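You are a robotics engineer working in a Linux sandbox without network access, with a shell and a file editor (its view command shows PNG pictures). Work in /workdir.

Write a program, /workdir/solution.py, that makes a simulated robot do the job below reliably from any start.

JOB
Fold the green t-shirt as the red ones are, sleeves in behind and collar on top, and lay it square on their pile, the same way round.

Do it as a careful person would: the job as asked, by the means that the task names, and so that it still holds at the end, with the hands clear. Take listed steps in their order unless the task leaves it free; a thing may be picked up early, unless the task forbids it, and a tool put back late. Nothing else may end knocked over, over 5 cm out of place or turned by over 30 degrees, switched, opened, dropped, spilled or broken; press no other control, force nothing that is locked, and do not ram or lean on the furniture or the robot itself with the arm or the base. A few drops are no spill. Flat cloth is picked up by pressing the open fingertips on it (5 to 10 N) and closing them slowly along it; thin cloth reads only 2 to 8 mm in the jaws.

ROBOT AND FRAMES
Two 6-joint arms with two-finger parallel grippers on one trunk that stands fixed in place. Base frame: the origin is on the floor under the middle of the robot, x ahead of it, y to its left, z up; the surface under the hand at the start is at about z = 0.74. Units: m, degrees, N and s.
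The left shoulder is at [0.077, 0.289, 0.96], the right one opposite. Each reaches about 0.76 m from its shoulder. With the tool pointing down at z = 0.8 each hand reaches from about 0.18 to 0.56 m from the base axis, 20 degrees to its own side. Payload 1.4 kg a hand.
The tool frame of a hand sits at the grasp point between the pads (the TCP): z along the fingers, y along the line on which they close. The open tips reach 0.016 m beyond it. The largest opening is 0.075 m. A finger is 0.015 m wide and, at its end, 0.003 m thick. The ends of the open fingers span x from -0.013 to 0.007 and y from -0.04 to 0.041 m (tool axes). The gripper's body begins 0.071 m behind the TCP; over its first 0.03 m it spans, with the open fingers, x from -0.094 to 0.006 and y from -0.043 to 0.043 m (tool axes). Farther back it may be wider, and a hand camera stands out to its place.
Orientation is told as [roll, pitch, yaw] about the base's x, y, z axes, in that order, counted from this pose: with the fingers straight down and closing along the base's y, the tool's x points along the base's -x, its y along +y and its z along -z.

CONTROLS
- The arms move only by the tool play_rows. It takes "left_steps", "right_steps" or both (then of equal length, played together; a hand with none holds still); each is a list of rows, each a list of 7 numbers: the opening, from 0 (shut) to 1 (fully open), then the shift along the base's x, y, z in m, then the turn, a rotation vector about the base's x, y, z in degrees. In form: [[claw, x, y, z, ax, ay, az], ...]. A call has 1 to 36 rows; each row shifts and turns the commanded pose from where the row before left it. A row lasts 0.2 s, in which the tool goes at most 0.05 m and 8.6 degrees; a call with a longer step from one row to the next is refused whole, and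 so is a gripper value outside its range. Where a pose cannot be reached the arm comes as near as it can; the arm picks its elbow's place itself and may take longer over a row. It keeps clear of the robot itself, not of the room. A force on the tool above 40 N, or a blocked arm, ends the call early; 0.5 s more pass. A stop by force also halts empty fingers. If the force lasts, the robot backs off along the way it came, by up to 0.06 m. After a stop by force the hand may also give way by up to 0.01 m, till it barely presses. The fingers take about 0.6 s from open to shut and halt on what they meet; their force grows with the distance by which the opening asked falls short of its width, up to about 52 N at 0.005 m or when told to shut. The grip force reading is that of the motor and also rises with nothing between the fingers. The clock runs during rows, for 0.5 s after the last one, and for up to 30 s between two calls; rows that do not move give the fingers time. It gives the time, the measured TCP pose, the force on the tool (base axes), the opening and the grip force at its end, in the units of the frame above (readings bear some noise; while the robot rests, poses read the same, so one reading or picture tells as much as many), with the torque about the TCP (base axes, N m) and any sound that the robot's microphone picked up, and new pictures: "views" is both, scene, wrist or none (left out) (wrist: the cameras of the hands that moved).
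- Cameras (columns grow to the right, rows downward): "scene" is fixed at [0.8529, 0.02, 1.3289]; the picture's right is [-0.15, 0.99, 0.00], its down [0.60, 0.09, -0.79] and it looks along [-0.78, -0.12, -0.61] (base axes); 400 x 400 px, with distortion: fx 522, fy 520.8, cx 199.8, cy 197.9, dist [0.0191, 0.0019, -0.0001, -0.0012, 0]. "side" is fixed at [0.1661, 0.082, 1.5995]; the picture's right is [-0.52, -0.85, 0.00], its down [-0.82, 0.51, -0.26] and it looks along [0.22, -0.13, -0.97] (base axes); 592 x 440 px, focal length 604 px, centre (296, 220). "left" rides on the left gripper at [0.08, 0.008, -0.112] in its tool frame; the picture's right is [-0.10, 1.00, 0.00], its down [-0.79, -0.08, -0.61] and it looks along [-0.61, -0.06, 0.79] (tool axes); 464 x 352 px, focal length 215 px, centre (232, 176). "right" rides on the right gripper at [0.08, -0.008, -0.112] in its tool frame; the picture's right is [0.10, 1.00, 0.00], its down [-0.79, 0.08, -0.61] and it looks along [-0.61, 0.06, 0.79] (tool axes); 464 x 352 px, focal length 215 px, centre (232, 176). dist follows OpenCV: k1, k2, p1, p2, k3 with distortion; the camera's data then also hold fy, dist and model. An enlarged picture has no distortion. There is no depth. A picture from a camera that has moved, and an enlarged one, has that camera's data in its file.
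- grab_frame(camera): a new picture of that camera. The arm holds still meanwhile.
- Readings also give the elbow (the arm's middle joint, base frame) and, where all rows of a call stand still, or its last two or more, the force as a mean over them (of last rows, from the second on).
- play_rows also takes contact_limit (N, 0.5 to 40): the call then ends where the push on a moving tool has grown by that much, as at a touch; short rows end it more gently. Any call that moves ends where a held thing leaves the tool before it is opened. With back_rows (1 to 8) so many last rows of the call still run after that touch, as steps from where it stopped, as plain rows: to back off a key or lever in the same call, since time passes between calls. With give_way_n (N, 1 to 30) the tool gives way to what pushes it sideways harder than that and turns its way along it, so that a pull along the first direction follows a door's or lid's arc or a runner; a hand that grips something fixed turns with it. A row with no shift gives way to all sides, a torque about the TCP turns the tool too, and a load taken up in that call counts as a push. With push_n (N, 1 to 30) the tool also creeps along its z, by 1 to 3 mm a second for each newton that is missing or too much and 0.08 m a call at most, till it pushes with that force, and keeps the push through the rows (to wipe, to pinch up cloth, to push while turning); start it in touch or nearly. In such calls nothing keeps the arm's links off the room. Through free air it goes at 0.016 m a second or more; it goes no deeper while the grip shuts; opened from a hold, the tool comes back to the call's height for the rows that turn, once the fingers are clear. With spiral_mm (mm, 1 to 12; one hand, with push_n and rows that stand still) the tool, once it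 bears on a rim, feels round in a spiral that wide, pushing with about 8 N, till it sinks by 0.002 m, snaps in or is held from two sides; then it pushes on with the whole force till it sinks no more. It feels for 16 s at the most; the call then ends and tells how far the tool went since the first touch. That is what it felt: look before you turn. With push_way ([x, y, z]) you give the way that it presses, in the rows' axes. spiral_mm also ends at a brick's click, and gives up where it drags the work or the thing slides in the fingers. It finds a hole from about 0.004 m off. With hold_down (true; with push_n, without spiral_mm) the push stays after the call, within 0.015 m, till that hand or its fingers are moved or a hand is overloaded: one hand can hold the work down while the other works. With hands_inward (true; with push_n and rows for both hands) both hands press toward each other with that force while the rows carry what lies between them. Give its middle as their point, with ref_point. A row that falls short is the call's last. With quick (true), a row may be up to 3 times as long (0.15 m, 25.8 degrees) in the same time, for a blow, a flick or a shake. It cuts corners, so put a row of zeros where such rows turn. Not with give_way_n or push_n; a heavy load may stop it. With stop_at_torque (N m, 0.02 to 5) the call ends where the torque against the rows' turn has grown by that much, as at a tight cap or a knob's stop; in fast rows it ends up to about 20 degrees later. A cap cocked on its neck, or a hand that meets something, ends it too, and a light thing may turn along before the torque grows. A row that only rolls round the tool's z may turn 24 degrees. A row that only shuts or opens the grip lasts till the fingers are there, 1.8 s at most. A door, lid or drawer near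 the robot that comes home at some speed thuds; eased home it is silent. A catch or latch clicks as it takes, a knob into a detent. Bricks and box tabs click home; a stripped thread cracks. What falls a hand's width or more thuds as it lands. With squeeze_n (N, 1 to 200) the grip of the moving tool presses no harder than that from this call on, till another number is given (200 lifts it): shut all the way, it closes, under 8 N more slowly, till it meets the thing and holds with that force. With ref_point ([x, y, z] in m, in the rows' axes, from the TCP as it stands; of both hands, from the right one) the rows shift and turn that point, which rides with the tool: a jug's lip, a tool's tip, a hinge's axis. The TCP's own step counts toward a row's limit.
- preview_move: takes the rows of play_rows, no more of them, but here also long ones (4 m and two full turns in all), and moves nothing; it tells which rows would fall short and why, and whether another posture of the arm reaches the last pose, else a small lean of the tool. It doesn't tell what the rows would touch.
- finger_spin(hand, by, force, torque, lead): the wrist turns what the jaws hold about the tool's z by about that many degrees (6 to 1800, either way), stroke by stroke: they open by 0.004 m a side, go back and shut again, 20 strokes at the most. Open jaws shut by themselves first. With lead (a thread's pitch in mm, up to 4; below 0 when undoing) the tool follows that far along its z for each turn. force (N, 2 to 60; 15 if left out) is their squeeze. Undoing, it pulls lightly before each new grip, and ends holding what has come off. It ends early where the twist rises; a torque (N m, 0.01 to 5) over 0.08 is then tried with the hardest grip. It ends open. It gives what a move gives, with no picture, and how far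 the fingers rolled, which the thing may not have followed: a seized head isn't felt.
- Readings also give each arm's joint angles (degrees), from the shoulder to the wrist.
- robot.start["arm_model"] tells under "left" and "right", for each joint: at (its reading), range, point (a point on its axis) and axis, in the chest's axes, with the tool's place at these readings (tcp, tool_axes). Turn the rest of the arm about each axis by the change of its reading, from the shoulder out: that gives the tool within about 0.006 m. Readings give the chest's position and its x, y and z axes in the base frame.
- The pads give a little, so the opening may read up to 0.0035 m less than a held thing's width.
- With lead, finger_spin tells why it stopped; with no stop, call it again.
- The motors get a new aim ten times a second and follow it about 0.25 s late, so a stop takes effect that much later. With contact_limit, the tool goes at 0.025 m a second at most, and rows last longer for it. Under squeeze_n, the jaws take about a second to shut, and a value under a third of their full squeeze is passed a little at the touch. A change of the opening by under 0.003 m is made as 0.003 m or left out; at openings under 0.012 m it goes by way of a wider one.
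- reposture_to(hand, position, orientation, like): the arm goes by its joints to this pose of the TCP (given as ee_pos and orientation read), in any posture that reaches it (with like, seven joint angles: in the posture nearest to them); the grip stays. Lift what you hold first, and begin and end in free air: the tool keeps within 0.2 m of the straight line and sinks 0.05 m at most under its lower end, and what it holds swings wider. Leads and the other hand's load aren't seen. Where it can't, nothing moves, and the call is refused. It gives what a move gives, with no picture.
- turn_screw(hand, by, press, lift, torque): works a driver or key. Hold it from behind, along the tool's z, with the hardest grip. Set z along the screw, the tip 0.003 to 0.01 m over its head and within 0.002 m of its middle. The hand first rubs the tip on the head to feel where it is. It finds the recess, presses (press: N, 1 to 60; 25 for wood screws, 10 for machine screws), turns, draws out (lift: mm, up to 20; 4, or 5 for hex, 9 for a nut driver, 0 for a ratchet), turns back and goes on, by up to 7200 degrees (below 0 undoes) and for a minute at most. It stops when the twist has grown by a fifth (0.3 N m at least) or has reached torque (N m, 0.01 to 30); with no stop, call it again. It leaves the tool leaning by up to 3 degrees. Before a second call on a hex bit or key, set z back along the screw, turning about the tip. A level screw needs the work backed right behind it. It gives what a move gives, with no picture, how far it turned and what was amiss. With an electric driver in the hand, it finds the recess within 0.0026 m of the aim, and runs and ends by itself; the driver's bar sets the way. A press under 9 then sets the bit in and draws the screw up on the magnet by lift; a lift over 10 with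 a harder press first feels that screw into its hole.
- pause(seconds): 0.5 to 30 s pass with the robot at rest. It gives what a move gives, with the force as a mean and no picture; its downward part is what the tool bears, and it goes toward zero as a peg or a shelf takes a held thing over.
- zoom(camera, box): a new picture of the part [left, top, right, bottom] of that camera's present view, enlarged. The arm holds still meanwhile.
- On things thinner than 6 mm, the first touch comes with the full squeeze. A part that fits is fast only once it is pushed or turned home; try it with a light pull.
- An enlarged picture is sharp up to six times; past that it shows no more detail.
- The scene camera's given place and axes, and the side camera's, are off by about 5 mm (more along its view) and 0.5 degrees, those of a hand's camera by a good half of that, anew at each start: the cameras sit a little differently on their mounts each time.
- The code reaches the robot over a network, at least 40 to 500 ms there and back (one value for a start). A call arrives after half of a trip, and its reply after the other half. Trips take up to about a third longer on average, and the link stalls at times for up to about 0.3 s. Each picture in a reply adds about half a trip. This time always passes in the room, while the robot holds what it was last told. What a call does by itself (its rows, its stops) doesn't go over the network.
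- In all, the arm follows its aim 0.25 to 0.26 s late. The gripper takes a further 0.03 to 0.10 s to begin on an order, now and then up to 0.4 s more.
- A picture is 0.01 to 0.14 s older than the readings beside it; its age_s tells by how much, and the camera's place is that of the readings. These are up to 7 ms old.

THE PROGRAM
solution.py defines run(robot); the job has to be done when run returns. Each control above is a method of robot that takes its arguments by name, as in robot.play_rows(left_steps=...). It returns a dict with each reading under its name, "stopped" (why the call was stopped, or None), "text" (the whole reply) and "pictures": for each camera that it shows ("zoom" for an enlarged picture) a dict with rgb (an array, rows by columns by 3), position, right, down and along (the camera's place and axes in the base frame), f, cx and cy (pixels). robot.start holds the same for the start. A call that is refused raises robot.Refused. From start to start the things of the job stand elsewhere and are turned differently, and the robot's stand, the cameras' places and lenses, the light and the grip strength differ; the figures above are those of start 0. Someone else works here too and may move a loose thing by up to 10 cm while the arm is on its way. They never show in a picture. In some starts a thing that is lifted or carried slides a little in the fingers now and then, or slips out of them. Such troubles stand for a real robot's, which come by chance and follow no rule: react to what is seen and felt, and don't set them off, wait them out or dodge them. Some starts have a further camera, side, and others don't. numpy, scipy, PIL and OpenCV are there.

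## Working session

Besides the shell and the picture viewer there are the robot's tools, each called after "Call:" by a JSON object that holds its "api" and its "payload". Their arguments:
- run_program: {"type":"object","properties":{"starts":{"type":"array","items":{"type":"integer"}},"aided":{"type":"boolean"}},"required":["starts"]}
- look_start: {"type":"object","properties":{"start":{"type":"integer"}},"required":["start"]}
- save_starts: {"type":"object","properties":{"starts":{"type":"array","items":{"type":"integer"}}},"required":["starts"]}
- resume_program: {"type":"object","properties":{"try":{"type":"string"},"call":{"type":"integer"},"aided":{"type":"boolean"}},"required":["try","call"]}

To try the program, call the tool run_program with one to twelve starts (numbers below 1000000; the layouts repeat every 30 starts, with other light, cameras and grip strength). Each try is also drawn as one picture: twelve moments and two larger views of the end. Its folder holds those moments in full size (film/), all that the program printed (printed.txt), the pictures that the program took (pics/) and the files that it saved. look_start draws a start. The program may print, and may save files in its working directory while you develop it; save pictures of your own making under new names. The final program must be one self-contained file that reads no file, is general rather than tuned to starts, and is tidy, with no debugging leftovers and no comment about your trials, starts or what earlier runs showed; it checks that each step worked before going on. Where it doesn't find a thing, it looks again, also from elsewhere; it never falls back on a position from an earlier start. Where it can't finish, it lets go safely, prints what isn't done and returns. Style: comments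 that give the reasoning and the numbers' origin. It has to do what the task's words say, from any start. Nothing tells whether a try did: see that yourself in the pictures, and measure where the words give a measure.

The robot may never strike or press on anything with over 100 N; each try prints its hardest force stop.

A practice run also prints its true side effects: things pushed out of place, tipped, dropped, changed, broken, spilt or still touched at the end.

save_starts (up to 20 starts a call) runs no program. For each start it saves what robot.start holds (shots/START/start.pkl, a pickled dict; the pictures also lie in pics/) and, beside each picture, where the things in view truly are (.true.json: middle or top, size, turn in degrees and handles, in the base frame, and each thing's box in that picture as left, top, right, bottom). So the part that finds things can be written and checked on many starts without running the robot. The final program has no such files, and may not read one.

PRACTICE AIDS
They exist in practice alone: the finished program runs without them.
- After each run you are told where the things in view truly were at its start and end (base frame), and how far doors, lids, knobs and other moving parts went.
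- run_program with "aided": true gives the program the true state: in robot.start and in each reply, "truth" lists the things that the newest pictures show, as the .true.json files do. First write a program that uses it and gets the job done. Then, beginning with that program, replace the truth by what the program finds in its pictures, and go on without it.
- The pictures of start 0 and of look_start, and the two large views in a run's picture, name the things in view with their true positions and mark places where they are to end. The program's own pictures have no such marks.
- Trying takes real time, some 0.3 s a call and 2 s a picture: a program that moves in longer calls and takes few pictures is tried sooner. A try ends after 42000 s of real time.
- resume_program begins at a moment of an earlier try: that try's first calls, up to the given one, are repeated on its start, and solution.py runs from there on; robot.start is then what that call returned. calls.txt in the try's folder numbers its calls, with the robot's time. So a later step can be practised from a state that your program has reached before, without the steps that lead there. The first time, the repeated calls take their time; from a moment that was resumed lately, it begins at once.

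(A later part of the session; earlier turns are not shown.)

```bash
cd /workdir && cat src/a_arm.py src/b_cal.py
```

```text
import itertools
import math
import re

import cv2
import numpy as np
from scipy.ndimage import gaussian_filter1d
from scipy.spatial.transform import Rotation

TABLE = 0.74        # height of the table top, as the task gives it
HANDS = ("left", "right")
SIDE = {"left": 1, "right": -1}
OTHER = {"left": "right", "right": "left"}


class Trouble(Exception):
    """A step did not work; the text says which."""


# ---------------------------------------------------------------- geometry

def rx(deg):
    c, s = math.cos(math.radians(deg)), math.sin(math.radians(deg))
    return np.array([[1, 0, 0], [0, c, -s], [0, s, c]])


def ry(deg):
    c, s = math.cos(math.radians(deg)), math.sin(math.radians(deg))
    return np.array([[c, 0, s], [0, 1, 0], [-s, 0, c]])


def rz(deg):
    c, s = math.cos(math.radians(deg)), math.sin(math.radians(deg))
    return np.array([[c, -s, 0], [s, c, 0], [0, 0, 1]])


def turned(points, deg):
    """Points in the plane, turned about the origin."""
    return np.asarray(points, float) @ rz(deg)[:2, :2].T


def heading(v):
    return math.degrees(math.atan2(v[1], v[0]))


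def way(deg):
    return turned([1, 0], deg)


def wrap(deg, period=360):
    return (deg + period / 2) % period - period / 2


def norm(v):
    return np.linalg.norm(v, axis=-1)


def unit(v):
    return v / (norm(v)[..., None] + 1e-12)


def at(xy, z):
    return np.array([xy[0], xy[1], z])


# ---------------------------------------------------------------- the arms
# Link sizes and joint ranges are those of robot.start["arm_model"], with its
# empty third joint left out. Both arms are alike but for the joints' signs.

LOW = np.array([-148, -88, 2, -88, 2, -118])
HIGH = np.array([173, 118, 175, 88, 178, 118])
UPPER_ARM = 0.264
FOREARM = np.array([0.245, 0, 0.06])
WRIST = 0.074
TOOL = np.array([0.044, 0, 0.1663])     # from the wrist's centre to the TCP
FLANGE = np.array([[0, 0, 1], [0, 1, 0], [-1, 0, 0]])
TIP = np.array([-0.003, 0, 0.016])      # from the TCP to the middle of the fingertips
CAMERA = np.array([0.08, 0, -0.112])    # from the TCP to the hand's camera
DOWN = np.diag([-1, 1, -1])             # tool axes with the fingers straight down
SHOULDER = {hand: np.array([0.06, 0.3 * SIDE[hand], 0.96]) for hand in HANDS}


def chain(hand, q):
    """Shoulder, elbow, both wrist joints and TCP, and the tool's axes."""
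    R = rz(-SIDE[hand] * q[0])
    shoulder = SHOULDER[hand] + 0.02 * R[:, 0]
    R = R @ ry(q[1])
    elbow = shoulder + UPPER_ARM * R[:, 2]
    R = R @ ry(q[2] - 90)
    wrist = elbow + R @ FOREARM
    R = R @ ry(q[3])
    centre = wrist + WRIST * R[:, 0]
    R = R @ rz(SIDE[hand] * (q[4] - 90)) @ rx(-SIDE[hand] * q[5]) @ FLANGE
    return np.array([shoulder, elbow, wrist, centre, centre + R @ TOOL]), R


def forward(hand, q):
    joints, R = chain(hand, q)
    return joints[-1], R


def inverse(hand, p, R):
    """Joint angles (elbow up) for a tool pose; None where the arm is too short."""
    w = p - R @ TOOL - SHOULDER[hand]
    azimuth = heading(w)
    M = rz(-azimuth) @ R @ FLANGE.T
    pitch = (math.atan2(-M[2, 0], M[0, 0]) + math.pi / 2) % math.tau - math.pi / 2
    out = math.hypot(w[0], w[1]) - 0.02 - WRIST * math.cos(pitch)
    up = w[2] + WRIST * math.sin(pitch)
    d, fore = math.hypot(out, up), math.hypot(*FOREARM)
    if not 0.03 < d < UPPER_ARM + fore:
        return None
    lift = math.atan2(out, up) - math.acos((UPPER_ARM**2 + d * d - fore**2) / (2 * UPPER_ARM * d))
    bend = math.acos((d * d - UPPER_ARM**2 - fore**2) / (2 * UPPER_ARM * fore))
    bend += math.atan2(FOREARM[2], FOREARM[0])
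    s = SIDE[hand]
    return np.degrees([-s * math.radians(azimuth), lift, bend, pitch - lift - bend + math.pi / 2,
                       math.pi / 2 + s * math.asin(max(-1, min(1, M[1, 0]))),
                       -s * math.atan2(-M[1, 2], M[1, 1])])


def lever(hand, q):
    """How hard the arm's own weight turns each joint, about 1 at full stretch."""
    (shoulder, elbow, wrist, _, tcp), R = chain(hand, q)
    out = rz(-SIDE[hand] * q[0])[:, 0]
    mass = tcp - R @ [0.044, 0, 0.09]
    return np.array([0, (mass + 0.5 * elbow - 1.5 * shoulder) @ out / 0.5, (mass - elbow) @ out / 0.3,
                     (mass - wrist) @ out / 0.15, math.cos(math.radians(q[4])), 0])


# Balls (tool axes, radius) round the fingers, the housing and the camera.
GRIPPER_BALLS = np.array([
    [0, 0, 0.01, 0.025], [0, 0.035, -0.045, 0.028], [0, -0.035, -0.045, 0.028], [-0.044, 0, -0.11, 0.05],
    [-0.005, 0.05, -0.1, 0.027], [-0.005, -0.05, -0.1, 0.027], [-0.09, 0.055, -0.1, 0.027],
    [-0.09, -0.055, -0.1, 0.027], [0.085, 0, -0.12, 0.03]])


def body(hand, q):
    """Balls (centres, radii) that cover the gripper, the wrist and the arm back to the shoulder."""
    (shoulder, elbow, wrist, centre, tcp), R = chain(hand, q)
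    return (np.vstack([tcp + GRIPPER_BALLS[:, :3] @ R.T, centre, np.linspace(wrist, elbow, 5), np.linspace(elbow, shoulder, 5)[1:]]),
            np.r_[GRIPPER_BALLS[:, 3], [0.05] * 10])


def gap(postures):
    """The least distance between the two arms."""
    (a, a_radii), (b, b_radii) = (body(hand, postures[hand]) for hand in HANDS)
    return (norm(a[:, None] - b) - a_radii[:, None] - b_radii).min()


def strain(hand, q, force):
    """How far beyond q the motors must aim for the fingertips to push with `force`.
    The joints are springs: 80 N m a radian in the arm, 10 in the wrist."""
    def tip(q):
        p, R = forward(hand, q)
        return p + R @ TIP
    travel = np.array([tip(q + step) - tip(q) for step in np.eye(6) * 0.01]) / math.radians(0.01)
    return np.degrees(travel @ force / [80, 80, 80, 10, 10, 10])


# ---------------------------------------------------------------- pictures

class Grid:
    """A raster on the table, seen from above with the robot at the bottom."""

    def __init__(self, centre, half, step):
        self.corner, self.step = np.asarray(centre, float)[:2] + half, step
        rows, cols = np.round(2 * np.broadcast_to(half, 2) / step).astype(int)
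        self.shape = (rows, cols)
        self.xy = self.to_xy(np.dstack(np.meshgrid(np.arange(cols), np.arange(rows)))).astype(np.float32)

    def to_xy(self, px):
        return self.corner - np.asarray(px, float)[..., ::-1] * self.step

    def to_px(self, xy):
        return ((self.corner - np.asarray(xy, float)[..., :2]) / self.step)[..., ::-1]

    def look_up(self, image, xy):
        px = np.round(self.to_px(xy)).astype(int)
        return image[px[..., 1].clip(0, self.shape[0] - 1), px[..., 0].clip(0, self.shape[1] - 1)]

    def fill(self, polygon):
        mask = np.zeros(self.shape, np.uint8)
        return cv2.fillPoly(mask, [np.round(self.to_px(polygon) * 8).astype(np.int32)], 1, shift=3)


class View:
    """One picture with its camera. R and C (axes and place) are set by Calibration.place."""

    # Outline of the half open gripper in its own camera's picture, with some 8 px to spare.
    GRIPPER = np.array([[196, 140], [268, 140], [325, 225], [372, 255], [385, 352], [80, 352], [92, 255], [140, 225]])

    def __init__(self, camera, picture, q=None):
        self.camera, self.q, self.rgb = camera, q, picture["rgb"]
        self.K = np.array([[picture["f"], 0, picture["cx"] - 0.5],
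                           [0, picture.get("fy", picture["f"]), picture["cy"] - 0.5], [0, 0, 1]])
        if "dist" in picture:
            self.rgb = cv2.undistort(self.rgb, self.K, np.array(picture["dist"], float))
        self.R = self.read_R = np.array([picture["right"], picture["down"], picture["along"]]).T
        self.C = self.read_C = np.array(picture["position"])
        self.free = np.full(self.rgb.shape[:2], 255, np.uint8)
        if q is not None:
            cv2.fillPoly(self.free, [self.GRIPPER], 0)

    def hide(self, centres, radii):
        """Leaves out the parts of the picture that balls cover."""
        u, v = np.meshgrid(*(np.arange(2, side, 4) for side in self.free.shape[::-1]))
        rays = unit(np.dstack([u, v, np.ones_like(u)]) @ np.linalg.inv(self.K).T @ self.R.T)
        along = (rays @ (centres - self.C).T).clip(0)
        covered = (norm(centres - self.C)**2 - along**2 < (radii + 0.015)**2).any(2)
        self.free[cv2.resize(covered.astype(np.uint8), self.free.shape[::-1]) > 0] = 0

    def warp(self, image, grid, z=TABLE):
        """The image laid onto the level plane at height z."""
        x, y = grid.corner - self.C[:2]
        A = np.array([[0, -grid.step, x], [-grid.step, 0, y], [0, 0, z - self.C[2]]])
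        return cv2.warpPerspective(image, self.K @ self.R.T @ A, grid.shape[::-1],
                                   flags=cv2.INTER_LINEAR | cv2.WARP_INVERSE_MAP)

    def slant(self, grid):
        """Tangent of the angle between each cell's line of sight and the vertical."""
        return np.hypot(grid.xy[..., 0] - self.C[0], grid.xy[..., 1] - self.C[1]) / (self.C[2] - TABLE)

    def sees(self, grid, slant, z=TABLE):
        ahead = (grid.xy - self.C[:2]) @ self.R[:2, 2] + (z - self.C[2]) * self.R[2, 2] > 0
        return ahead & (self.warp(self.free, grid, z) > 250) & (self.slant(grid) < slant)

    def rays(self, xy):
        """Directions to points on the table, in the camera's axes."""
        return unit((np.c_[xy, np.full(len(xy), TABLE)] - self.C) @ self.R)

    def project(self, points):
        h = (np.asarray(points) - self.C) @ self.R @ self.K.T
        return h[..., :2] / h[..., 2:]


def chroma(rgb):
    """Log green/red and green/blue, which shade leaves alone, and log brightness."""
    r, g, b = np.moveaxis(np.log(cv2.GaussianBlur(rgb, (0, 0), 0.7).astype(np.float32) + 3), -1, 0)
    return g - r, g - b, g


# ---------------------------------------------------------------- calibration

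class Calibration:
    """Where the hands and cameras truly are, from how the pictures fit together.

    The joints read some degrees off, which is a few centimetres at the table.
    The unknowns x are found by Gauss-Newton steps so that lines of sight to
    the same feature meet and the wood's grain lies on the table's plane.
    """

    # Expected spread of the unknowns (degrees, m), after the task's figures.
    # Each arm: six joint offsets, its camera's turn and shift, its own shift.
    ARM = [0.8, 1, 1, 2.5, 1.5, 3] + [0.35] * 3 + [0.002] * 3 + [0.006] * 3
    FIXED = [0.5] * 3 + [0.005] * 3
    SPREAD = np.array(ARM * 2 + FIXED * 2 + [0.4] * 4)
    FIRST = {"left": 0, "right": 15, "scene": 30, "side": 36}
    SAG = 0.5                                   # degrees a joint gives at full stretch, to begin with
    HOME = np.array([30, 35, 85, 60, 90, 30])   # a posture in the middle of the work

    def __init__(self):
        self.x = np.zeros(len(self.SPREAD))

    def offset(self, hand, q):
        """What has to be added to the joints' readings."""
        first = self.FIRST[hand]
        return self.x[first:first + 6] + np.r_[0, self.SAG + self.x[42:], 0] * lever(hand, q)

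    def shift(self, hand):
        """The arm's shift as a whole. The TCP reads nearly right in mid-work whatever
        the joints' offsets are, so the shift is expected to make up for them there."""
        first = self.FIRST[hand]
        drift = forward(hand, self.HOME + self.x[first:first + 6])[0] - forward(hand, self.HOME)[0]
        return self.x[first + 12:first + 15] - drift

    def place(self, view):
        first = self.FIRST[view.camera] + (0 if view.q is None else 6)
        turn = Rotation.from_rotvec(self.x[first:first + 3], degrees=True).as_matrix()
        move = self.x[first + 3:first + 6]
        if view.q is None:
            view.R, view.C = turn @ view.read_R, view.read_C + move
        else:
            p0, R0 = forward(view.camera, view.q)
            p, R = forward(view.camera, view.q + self.offset(view.camera, view.q))
            view.R = R @ turn @ R0.T @ view.read_R
            view.C = p + self.shift(view.camera) + R @ (R0.T @ (view.read_C - p0) + move)
        return view

    def jacobian(self, view):
        """The camera's turn and shift for one spread of each unknown."""
        x, first = self.x.copy(), self.FIRST[view.camera]
        R, C = self.place(view).R, view.C
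        J = np.zeros((6, len(x)))
        for k in range(first, first + 6) if view.q is None else [*range(first, first + 15), 42, 43, 44, 45]:
            self.x = x.copy()
            self.x[k] += 0.01 * self.SPREAD[k]
            D = self.place(view).R @ R.T
            J[:, k] = np.r_[D[2, 1], D[0, 2], D[1, 0], view.C - C] / 0.01
        self.x = x
        self.place(view)
        return J

    def fit(self, views):
        """Returns how many pairs of sight lines meet within 3 mm."""
        matches = match_features([self.place(view) for view in views])
        for step, slack in enumerate([0.01, 0.006, 0.004, 0.003, 0.002, 0.002] + [0.0015] * 4):
            J = np.array([self.jacobian(view) for view in views])
            H, g, gaps = sight_line_terms(views, J, matches, slack)
            if step >= 7:   # the grain repeats every few cm, so it only helps from close by
                H, g = (a + b for a, b in zip((H, g), grain_terms(views, J)))
            self.x = self.x - np.linalg.solve(H + np.eye(len(g)), g + self.x / self.SPREAD) * self.SPREAD
        for view in views:
            self.place(view)
        return int((np.abs(gaps) < 0.003).sum())


def match_features(views):
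    """Rows of (view, view, ray, ray) for features seen twice. They are described in
    the top view, where they keep their size and turn from picture to picture."""
    grid = Grid((0.45, 0), (0.55, 0.9), 0.002)
    sift = cv2.SIFT_create(contrastThreshold=0.006, edgeThreshold=12)
    found = []
    for index, view in enumerate(views):
        seen = cv2.erode(view.sees(grid, 1.5).astype(np.uint8), np.ones((15, 15)))
        x, y, w, h = cv2.boundingRect(seen)
        if min(w, h) < 30:
            continue
        grey = np.log(view.warp(view.rgb, grid)[y:y + h, x:x + w].mean(2, dtype=np.float32) + 8)
        grey = cv2.GaussianBlur(grey, (0, 0), 1) - cv2.blur(grey, (61, 61))
        grey = (grey * 150 + 128).clip(0, 255).astype(np.uint8)
        upright = {key.pt: cv2.KeyPoint(*key.pt, key.size, 0, key.response, key.octave)
                   for key in sift.detect(grey, seen[y:y + h, x:x + w])}
        if len(upright) >= 5:
            keys, looks = sift.compute(grey, list(upright.values()))
            found.append((index, grid.to_xy(np.array([key.pt for key in keys]) + (x, y)), looks))
    rows = [np.zeros((0, 8))]
    for (i, a, looks_a), (j, b, looks_b) in itertools.combinations(found, 2):
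        unlike = np.sqrt(np.abs((looks_a**2).sum(1)[:, None] + (looks_b**2).sum(1) - 2 * looks_a @ looks_b.T))
        unlike[norm(a[:, None] - b) > 0.08] = 600       # farther apart than the readings can err
        partner = unlike.argmin(1)
        best, second = np.partition(unlike, 1, axis=1)[:, :2].T
        good = (best < 0.78 * second) & (best < 230) & (unlike.argmin(0)[partner] == np.arange(len(a)))
        if good.sum() >= 4:
            rows.append(np.c_[np.tile([i, j], (good.sum(), 1)),
                              views[i].rays(a[good]), views[j].rays(b[partner[good]])])
    return np.concatenate(rows)


def sight_line_terms(views, J, matches, slack):
    """Normal equations for the gaps between matched sight lines (Cauchy weights)."""
    R, C = np.array([v.R for v in views]), np.array([v.C for v in views])
    i, j = matches[:, :2].T.astype(int)
    a, b = np.einsum("nij,nj->ni", R[i], matches[:, 2:5]), np.einsum("nij,nj->ni", R[j], matches[:, 5:])
    sine, across, base = norm(np.cross(a, b)) + 1e-9, unit(np.cross(a, b)), C[j] - C[i]
    to_a = a * ((np.cross(base, b) * across).sum(1) / sine)[:, None]
    to_b = b * ((np.cross(base, a) * across).sum(1) / sine)[:, None]
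    gaps = (base * across).sum(1)
    slopes = (np.einsum("ni,nik->nk", np.c_[np.cross(to_b, across), across], J[j])
              - np.einsum("ni,nik->nk", np.c_[np.cross(to_a, across), across], J[i]))
    on_table = np.abs(C[i, 2] + to_a[:, 2] - TABLE - 0.03) < 0.07 + 5 * slack
    weight = (sine > 0.08) * on_table / (1 + (gaps / slack)**2) / 0.003**2
    return slopes.T @ (slopes * weight[:, None]), slopes.T @ (weight * gaps), gaps


def grain_terms(views, J):
    """Normal equations for how each view's wood grain differs from the mean of all."""
    grid = Grid((0.5, 0), (0.5, 0.9), 0.004)
    xy = grid.xy[::2, ::2].reshape(-1, 2)
    count, mean, samples = np.full((len(xy), 1), 1e-9), np.zeros((len(xy), 3)), []
    for view, J_view in zip(views, J):
        wood = view.sees(grid, 1.3) & (view.warp(colours(view)[..., 2], grid) > 0.98)
        cells = np.flatnonzero(cv2.erode(wood.astype(np.uint8), np.ones((13, 13)))[::2, ::2])
        if len(cells) < 100:
            continue
        grain = view.warp(np.log(view.rgb[..., 2] + np.float32(3)), grid)    # blue shows the grain best
        grain = cv2.GaussianBlur(grain, (0, 0), 1.3) - cv2.GaussianBlur(grain, (0, 0), 3.5)
        grain = np.dstack([grain, *np.gradient(grain, -grid.step)])[::2, ::2].reshape(-1, 3)[cells]
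        grain /= grain[:, 0].std()
        samples.append((view, J_view, cells, grain[:, 0]))
        count[cells] += 1
        mean[cells] += grain
    mean /= count
    slopes, mean_slopes = [], np.zeros((len(xy), J.shape[2]))
    for view, J_view, cells, _ in samples:
        sight, rise = np.c_[xy[cells], np.full(len(cells), TABLE)] - view.C, mean[cells, 1:]
        normal = np.c_[rise, -(rise * sight[:, :2]).sum(1) / sight[:, 2]]
        slopes.append(-np.c_[np.cross(sight, normal), normal] @ J_view)
        mean_slopes[cells] += slopes[-1] / count[cells]
    H, g = np.zeros((J.shape[2],) * 2), np.zeros(J.shape[2])
    for (_, _, cells, value), slope in zip(samples, slopes):
        miss, slope = value - mean[cells, 0], slope - mean_slopes[cells]
        weight = 0.3 / (1 + (miss / 0.5)**2)    # low, as neighbouring cells err together
        H += slope.T @ (slope * weight[:, None])
        g += slope.T @ (weight * miss)
    return H, g
```

```bash
cd /workdir && cat src/c_rig.py src/d_see.py
```

```text
# ---------------------------------------------------------------- moving

# The platform that bears the arms: its front, top and half width, and how far each ball
# of `body` must keep from it. These are the bounds at which preview_move objects.
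PLATFORM = np.array([0.175, 0.93, 0.45])
PLATFORM_MARGINS = np.array([0.025, 0, 0, 0.072, 0, 0, 0, 0, 0.016, 0.072, 0.05, 0.05, 0.05, 0])
WRIST_TURN = 105    # the last joint's range, less what its offset may take
CLEAR = 0.03        # the gap between the arms below which the robot may refuse to go on
PARKED = np.array([-5, -5, 95, 80, 90, 0], float)      # high, drawn in, before its own shoulder


def stance(yaw, lean):
    """Tool axes for fingers closing across `yaw`, their tips swung toward `lean` by its length in degrees."""
    return Rotation.from_rotvec([lean[1], -lean[0], 0], degrees=True).as_matrix() @ rz(yaw) @ DOWN


class Rig:
    """The robot with its calibration. Postures (q) are joint readings;
    poses are the true place of the fingertips and the tool's true axes."""

    def __init__(self, robot):
        self.robot, self.reply = robot, robot.start
        self.calibration = Calibration()
        self.shift = {hand: np.zeros(3) for hand in HANDS}
        self.aim = {hand: self.posture(hand) for hand in HANDS}     # what the motors were last told
        self.doubt = 0                                              # how far off that may be
        self.grip = {hand: float(self.width(hand) > 0.02) for hand in HANDS}
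        self.mounts = {hand: self.mount(hand, robot.start["pictures"][hand]) for hand in HANDS}
        self.walls = []     # pairs of a point on the wall and its normal into the room

    def posture(self, hand):
        return np.delete(self.reply[hand + "_joint angles"], 2)

    def width(self, hand):
        return self.reply[hand + "_gripper_width"]

    def holds(self, hand):
        """Shut fingers read 0 with nothing between them, and 1 mm or more with a single hem."""
        return self.grip[hand] == 0 and self.width(hand) > 0.0006

    def pose(self, hand, q=None):
        q = self.posture(hand) if q is None else q
        p, R = forward(hand, q + self.calibration.offset(hand, q))
        return p + R @ TIP + self.shift[hand], R

    def tip(self, hand, q=None):
        return self.pose(hand, q)[0]

    def allowed(self, hand, q):
        """Inside the joints' ranges, short of the straight elbow (where small steps
        swing the joints), off the robot's own platform and the table, and 3 cm off the walls."""
        if (q < LOW + 2.5).any() or (q > HIGH - 2.5).any() or q[2] < 33:
            return False
        centres, radii = body(hand, q)
        beyond = (np.c_[centres[:, 0], centres[:, 2], np.abs(centres[:, 1])] - PLATFORM)[:len(PLATFORM_MARGINS)]
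        beyond[8, 1] += 0.06    # the camera is let closer to the platform's top
        if (norm(beyond.clip(0)) + beyond.max(1).clip(None, 0) < PLATFORM_MARGINS).any():
            return False
        if (centres[3:, 2] - radii[3:]).min() < min(TABLE, centres[0, 2]):
            return False
        return all(((centres[:, :2] - point) @ normal - radii).min() > 0.03 for point, normal in self.walls)

    def solve(self, hand, p, R):
        """The posture for a true pose, or None."""
        q = inverse(hand, p - R @ TIP - self.shift[hand], R)
        if q is None:
            return None
        q = q - self.calibration.offset(hand, q)
        return q if self.allowed(hand, q) else None

    def least_tilt(self, hand, p, axes, least, most):
        """The least tilt for which `axes(tilt)` can be had at p, with its posture."""
        step = 8
        for tilt in np.r_[np.arange(least, most, step), most]:
            q = self.solve(hand, p, axes(tilt))
            if q is not None:
                while tilt > least and step > 1:
                    step /= 2
                    less = self.solve(hand, p, axes(tilt - step))
                    tilt, q = (tilt, q) if less is None else (tilt - step, less)
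                return tilt, q
        return None, None

    def reach(self, hand, p, yaw, lean=(0, 0)):
        """A posture for carrying, or None. `yaw` and `lean` are kept as far as the arm allows:
        far off the tips have to swing outward, and close to the robot inward."""
        q = self.solve(hand, p, stance(yaw, lean))
        if q is not None:
            return q
        out = heading(p - SHOULDER[hand])
        yaw = out + np.clip(yaw - out, -WRIST_TURN, WRIST_TURN)
        for share, most in itertools.product((1, 0.6, 0) if any(lean) else (0,), (110, -30)):
            swing = way(out) * np.sign(most)
            q = self.least_tilt(hand, p, lambda tilt: stance(yaw, np.multiply(lean, share) + tilt * swing), 0, abs(most))[1]
            if q is not None:
                return q
        return None

    def calibrate(self, views):
        count = self.calibration.fit(views)
        self.shift = {hand: self.calibration.shift(hand) for hand in HANDS}
        return count

    def mount(self, hand, picture):
        """Where a picture puts the camera, in the axes of the hand as it was last read."""
        p, R = forward(hand, self.posture(hand))
        return R.T @ (picture["position"] - p)

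    def view(self, camera):
        """A picture is older than the place given with it, so it only counts once the hand has come to rest."""
        for _ in range(4):
            picture = self.robot.grab_frame(camera=camera)["pictures"][camera]
            if camera not in HANDS or norm(self.mount(camera, picture) - self.mounts[camera]) < 0.003:
                break
            trace("moving", camera, self.mount(camera, picture) - self.mounts[camera])
            self.reply = self.robot.pause(seconds=0.5)
        view = self.calibration.place(View(camera, picture, self.posture(camera) if camera in HANDS else None))
        for hand in set(HANDS) - {camera}:
            view.hide(*body(hand, self.posture(hand)))
        return view

    def rows(self, hand, postures, grips):
        poses = [forward(hand, q) for q in (self.aim[hand], *postures)]
        return [[float(grip), *(p1 - p0).tolist(), *Rotation.from_matrix(R1 @ R0.T).as_rotvec(degrees=True).tolist()]
                for (p0, R0), (p1, R1), grip in zip(poses, poses[1:], grips)]

    def play(self, postures, grips=None):
        """Plays one row for each posture (hand -> list). Rows are steps, so one that falls short
        leaves the aim that much in doubt; past 12 mm in all, going on could end in a blow.
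        A hand that has lost its cloth goes on; one that has met something does not."""
        count, first = len(next(iter(postures.values()))), 0
        grips = {hand: np.broadcast_to((grips or {}).get(hand, self.grip[hand]), count) for hand in postures}
        while first < count:
            last = min(first + 36, count)
            steps = {hand + "_steps": self.rows(hand, postures[hand][first:last], grips[hand][first:last]) for hand in postures}
            rows = np.vstack(list(steps.values()))
            length = max(norm(rows[:, 1:4]).max() / 0.0495, norm(rows[:, 4:]).max() / 8.5)
            if length > 3:
                raise Trouble("a step is too long")
            self.reply = self.robot.play_rows(quick=bool(length > 1), **steps)
            text, stopped = self.reply["text"], self.reply["stopped"]
            cut = re.search(r"(?:out of reach|stopped).*?row (\d+)", text)
            first = first + max(1, int(cut[1])) if cut else last
            self.doubt += sum(float(short) + 0.002 for short in re.findall(r"short by ([\d.]+) m", text))
            for hand in postures:
                self.aim[hand] = self.posture(hand) if stopped else postures[hand][first - 1]
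                self.grip[hand] = float(grips[hand][first - 1])
            if re.search("force|blocked", str(stopped)) or self.doubt > 0.012:
                raise Trouble("an arm was held up on its way")

    def reset(self, postures):
        """Sends the arms to postures outright and not in steps, so that their aim is known again."""
        for hand, q in postures.items():
            p, R = forward(hand, q)
            self.reply = self.robot.reposture_to(hand=hand, position=p.tolist(), like=np.insert(q, 2, 0).tolist(),
                                                 orientation=Rotation.from_matrix(R @ DOWN).as_euler("xyz", degrees=True).tolist())
            self.aim[hand] = self.posture(hand) if self.reply["stopped"] else q
            trace("reset", hand, self.posture(hand) - q)
        self.doubt = 0

    def shove(self, rises, grip=None):
        """Moves hands (hand -> m) straight up or down, from wherever they are."""
        count = max(3, math.ceil(max(map(abs, rises.values())) / 0.02))
        self.grip.update({} if grip is None else dict.fromkeys(rises, grip))
        self.reply = self.robot.play_rows(**{hand + "_steps": [[self.grip[hand], 0, 0, float(rise) / count, 0, 0, 0]] * count
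                                             for hand, rise in rises.items()})

    def lag(self, hand):
        """How far the fingertips are from where they were told to be."""
        return self.tip(hand, self.aim[hand]) - self.tip(hand)

    def spaced(self, routes, speed):
        """Routes (hand -> equally many postures) cut into rows at about `speed` m/s.
        The joints go straight from posture to posture, so they stay in their ranges."""
        if any(q is None for route in routes.values() for q in route):
            raise Trouble("a place on the way is out of reach")
        routes = {hand: np.array([self.aim[hand], *route]) for hand, route in routes.items()}
        knots = np.arange(len(next(iter(routes.values()))))
        fine = np.linspace(0, knots[-1], 4 * knots[-1] + 1)
        rows = np.full(len(fine) - 1, 1e-4)
        for hand, route in routes.items():
            poses = [forward(hand, q) for q in np.array([np.interp(fine, knots, joint) for joint in route.T]).T]
            tips = np.array([p + R @ TIP for p, R in poses]) + self.shift[hand]
            shift, sinks = norm(np.diff(tips, axis=0)), -np.diff(tips[:, 2])
            # The last centimetres above the table go slowly, since a touch at over 3 cm/s is a knock.
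            rows = np.maximum(rows, sinks / (0.2 * (0.03 + 3 * (tips[1:, 2] - TABLE - 0.005).clip(0))))
            turns = Rotation.from_matrix([R for _, R in poses])
            turn = np.degrees((turns[1:] * turns[:-1].inv()).magnitude())
            rows = np.maximum(rows, np.maximum(shift / (0.2 * speed), turn / min(20, max(8, 45 * speed))))
        clock = np.r_[0, np.cumsum(rows)]
        stops = np.interp(np.linspace(0, clock[-1], math.ceil(clock[-1]) + 1)[1:], clock, fine)
        return {hand: list(np.array([np.interp(stops, knots, joint) for joint in route.T]).T)
                for hand, route in routes.items()}

    def move(self, routes, speed=0.24, grips=None, rest=0):
        self.play({hand: path + path[-1:] * rest for hand, path in self.spaced(routes, speed).items()}, grips)

    def keep_apart(self, routes, start=None):
        """Whether the arms keep clear of each other along the routes."""
        count = len(next(iter(routes.values())))
        start = dict(self.aim, **(start or {}))
        left, right = (np.array([start[hand], *routes.get(hand, [start[hand]] * count)]) for hand in HANDS)
        least = min(CLEAR, gap(start))
        for k in range(count):
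            parts = math.ceil(np.abs(np.r_[left[k + 1] - left[k], right[k + 1] - right[k]]).max() / 12)
            for share in np.linspace(0, 1, parts + 1)[1:]:
                if gap({"left": left[k] + share * (left[k + 1] - left[k]),
                        "right": right[k] + share * (right[k + 1] - right[k])}) < least - 1e-6:
                    return False
        return True

    def travel(self, goals, grips=None, rest=0):
        """Takes empty hands to postures: straight, one after the other, or by way of parking."""
        if self.doubt and not any(self.holds(hand) for hand in HANDS):
            self.reset(dict(self.aim))
        goals = dict(self.aim, **goals)
        ways = {}
        for hand, goal in goals.items():
            here, halfway = self.aim[hand], [(self.aim[hand] + goal) / 2]
            ways[hand] = [halfway + [goal], [goal, goal], [here, goal]] + [[PARKED, goal]] * (not self.holds(hand))
        for picks in sorted(itertools.product(*(range(len(ways[hand])) for hand in HANDS)), key=sum):
            routes = {hand: ways[hand][pick] for hand, pick in zip(HANDS, picks)}
            routes = {hand: route for hand, route in routes.items() if np.abs(np.array(route) - self.aim[hand]).max() > 0}
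            if not routes:
                return
            if self.keep_apart(routes):
                return self.move(routes, 0.45, grips, rest)
        raise Trouble("the arms are in each other's way")


# ---------------------------------------------------------------- seeing

def disc(radius):
    return cv2.getStructuringElement(cv2.MORPH_ELLIPSE, (2 * round(radius) + 1,) * 2)


def colours(view):
    """Green cloth, red cloth, wood and white print. The bounds lie midway between the
    log green/red of red cloth (-0.9), of wood (-0.25) and of green cloth (0.4)."""
    green_red, green_blue, light = chroma(view.rgb)
    green = (green_red > 0.05) & (green_blue > 0.16)
    red = (green_red < -0.58) & (green_blue < 0.25)
    wood = (green_red > -0.55) & (green_red <= 0.05) & (green_blue > 0.24) & (light > 3.6)
    white = (green_red > -0.3) & (green_blue < 0.16) & (light > 4.6)
    return np.dstack([green, red, wood, white]).astype(np.float32)


def patch(mask, grid, gap):
    """The largest piece of a mask, with gaps and holes (the print) closed."""
    mask = cv2.morphologyEx(mask.astype(np.uint8), cv2.MORPH_OPEN, disc(1))
    mask = cv2.morphologyEx(mask, cv2.MORPH_CLOSE, disc(gap / 2 / grid.step))
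    contours, _ = cv2.findContours(mask, cv2.RETR_EXTERNAL, cv2.CHAIN_APPROX_NONE)
    if not contours:
        return mask > 0, np.zeros((0, 2))
    contour = max(contours, key=cv2.contourArea)
    return cv2.fillPoly(np.zeros_like(mask), [contour], 1) > 0, grid.to_xy(contour[:, 0])


def even_outline(outline, step=0.005):
    """An outline smoothed and in even steps, with its outward normals."""
    closed = np.vstack([outline, outline[:1]])
    along = np.r_[0, np.cumsum(norm(np.diff(closed, axis=0)))]
    stops = np.arange(0, along[-1], step)
    points = gaussian_filter1d(np.c_[[np.interp(stops, along, x) for x in closed.T]].T, 0.8, axis=0, mode="wrap")
    normals = turned(unit(np.roll(points, -2, 0) - np.roll(points, 2, 0)), 90)
    return points, normals * np.sign(((points - points.mean(0)) * normals).sum())


class TopView:
    """Several pictures laid onto one level plane. Steep and near ones count most, as they
    misplace raised cloth least. Colours that are none of the known ones don't count."""

    def __init__(self, views, grid, z=TABLE + 0.003, slant=1.7):
        self.grid, self.z = grid, z
        votes, total = np.zeros(grid.shape + (4,), np.float32), np.zeros(grid.shape, np.float32)
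        for view in views:
            weight = view.sees(grid, slant, z) / ((0.2 + view.slant(grid)**2) * (view.C[2] - z))**2
            votes += view.warp(colours(view), grid, z) * weight[..., None]
            total += weight
        known = votes[..., :3].sum(2)
        self.seen = total > 0
        self.green, self.red, self.wood = np.moveaxis(votes[..., :3] > 0.5 * known[..., None] + 1e-6, -1, 0)
        self.white = votes[..., 3] > 0.5 * total + 1e-6
        rim = cv2.dilate(self.green.astype(np.uint8), disc(0.012 / grid.step)) > 0
        self.shirt, self.outline = patch(self.green | self.white & rim, grid, 0.008)
        self.area = self.shirt.sum() * grid.step**2
        self.printed = (cv2.erode(self.shirt.astype(np.uint8), disc(0.012 / grid.step)) > 0) & (self.white | self.wood)
        self.rim, self.normals = even_outline(self.outline) if self.area > 0.001 else np.zeros((2, 0, 2))

    def unseen(self):
        """Points just outside the shirt's outline that no picture shows."""
        beyond = self.rim + 0.012 * self.normals
        return beyond[~self.grid.look_up(self.seen, beyond)]

    def inward(self, tip):
        """The direction from a point of the outline into the cloth, and how much of the
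        ground round that point is cloth: a half at an edge, a quarter at a corner."""
        cloth = self.grid.xy[self.shirt]
        near = cloth[norm(cloth - tip) < 0.045]
        return unit(near.mean(0) - tip), len(near) * self.grid.step**2 / (math.pi * 0.045**2)

    def drift(self, view, xy):
        """How far from here a close view shows the cloth round xy, and what share
        of that neighbourhood still differs once this shift is allowed for."""
        near, wide = Grid(xy, 0.07, 0.002), Grid(xy, 0.11, 0.002)
        green, red, wood, _ = np.moveaxis(view.warp(colours(view), near, self.z), -1, 0)
        heed = view.sees(near, 2, self.z) * np.exp(-(norm(near.xy - xy) / 0.045)**2)
        heed = heed / (heed.sum() + 1)
        expected = cv2.GaussianBlur(self.grid.look_up(self.shirt, wide.xy).astype(np.float32), (0, 0), 1)
        differs = (heed * green).sum() + cv2.matchTemplate(expected, np.float32(heed * (red + wood - green)), cv2.TM_CCORR)
        shifts = Grid((0, 0), 0.04, 0.002).to_xy(np.dstack(np.meshgrid(np.arange(41), np.arange(41)))) * -1
        best = np.unravel_index((differs + 0.8 * norm(shifts)).argmin(), differs.shape)
        return shifts[best], differs[best]


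class Box:
    """A rectangle on the table; `size` is along `yaw` and across it."""

    def __init__(self, centre, yaw, size):
        self.centre, self.yaw, self.size = np.asarray(centre, float), yaw, np.asarray(size, float)

    def local(self, xy):
        return turned(np.asarray(xy)[..., :2] - self.centre, -self.yaw)

    def world(self, uv):
        return turned(uv, self.yaw) + self.centre

    def depth(self, xy):
        """How far inside the points lie; below 0 outside."""
        return (self.size / 2 - np.abs(self.local(xy))).min(-1)

    def corners(self):
        return self.world(np.array([[1, 1], [1, -1], [-1, -1], [-1, 1]]) * self.size / 2)


def best_run(values):
    """First and last-plus-one index of the stretch with the greatest sum, and that sum."""
    total = np.r_[0, np.cumsum(values)]
    gain = total - np.minimum.accumulate(total)
    end = int(gain.argmax())
    return int(total[:end + 1].argmin()), end, gain[end]


def find_table(views):
    """The rectangle on which nearly all views agree to see wood or cloth. The floor has
    a like colour, but lies lower, so that the views disagree about it."""
    grid = Grid((0.5, 0), 1.1, 0.008)
    votes, total = np.zeros(grid.shape, np.float32), np.zeros(grid.shape, np.float32)
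    for view in views:
        seen = view.sees(grid, 3)
        votes += view.warp(colours(view)[..., :3].sum(2), grid) * seen
        total += seen
    score = cv2.morphologyEx(votes / (total + 0.01), cv2.MORPH_CLOSE, disc(3)) - 0.85
    middle, found = (np.array(grid.shape) - 1) / 2, []
    for yaw in range(-45, 45):
        upright = cv2.warpAffine(score, cv2.getRotationMatrix2D(middle, -yaw, 1), grid.shape, borderValue=-1)
        left, right, _ = best_run(np.maximum(upright, -0.03).sum(0))
        for _ in range(2):
            top, bottom, _ = best_run(upright[:, left:right].sum(1))
            left, right, gain = best_run(upright[top:bottom].sum(0))
        centre = (middle - np.array([top + bottom - 1, left + right - 1]) / 2) * grid.step
        found.append((gain, yaw, centre, np.array([bottom - top, right - left]) * grid.step))
    _, yaw, centre, size = max(found, key=lambda fit: fit[0])
    return Box(grid.to_xy(middle) + turned(centre, yaw), yaw, size)


def find_pile(views, grid, z):
    """The red pile as a Box whose yaw points to the collars, or None."""
    top = TopView(views, grid, z, 2.5)
    mask, outline = patch(top.red, grid, 0.03)
    if mask.sum() * grid.step**2 < 0.02:
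        return None
    _, size, angle = cv2.minAreaRect(outline.astype(np.float32))
    pile = Box(outline.mean(0), angle + 90 * (size[1] > size[0]), (0, 0))
    # The outermost hundredth on each side is left out, as rounded corners and fringes lie there.
    low, high = np.percentile(pile.local(grid.xy[mask]), [1, 99], axis=0)
    pile = Box(pile.world((low + high) / 2), pile.yaw, (high - low) / 0.98)
    # The print is on the chest, below the collar, and runs on round the fold.
    printed = pile.local(grid.xy[(pile.depth(grid.xy) > 0.012) & mask & ~top.red])
    if len(printed) and printed[:, 0].mean() > 0:
        pile.yaw += 180
    pile.yaw = wrap(pile.yaw)
    return pile
```

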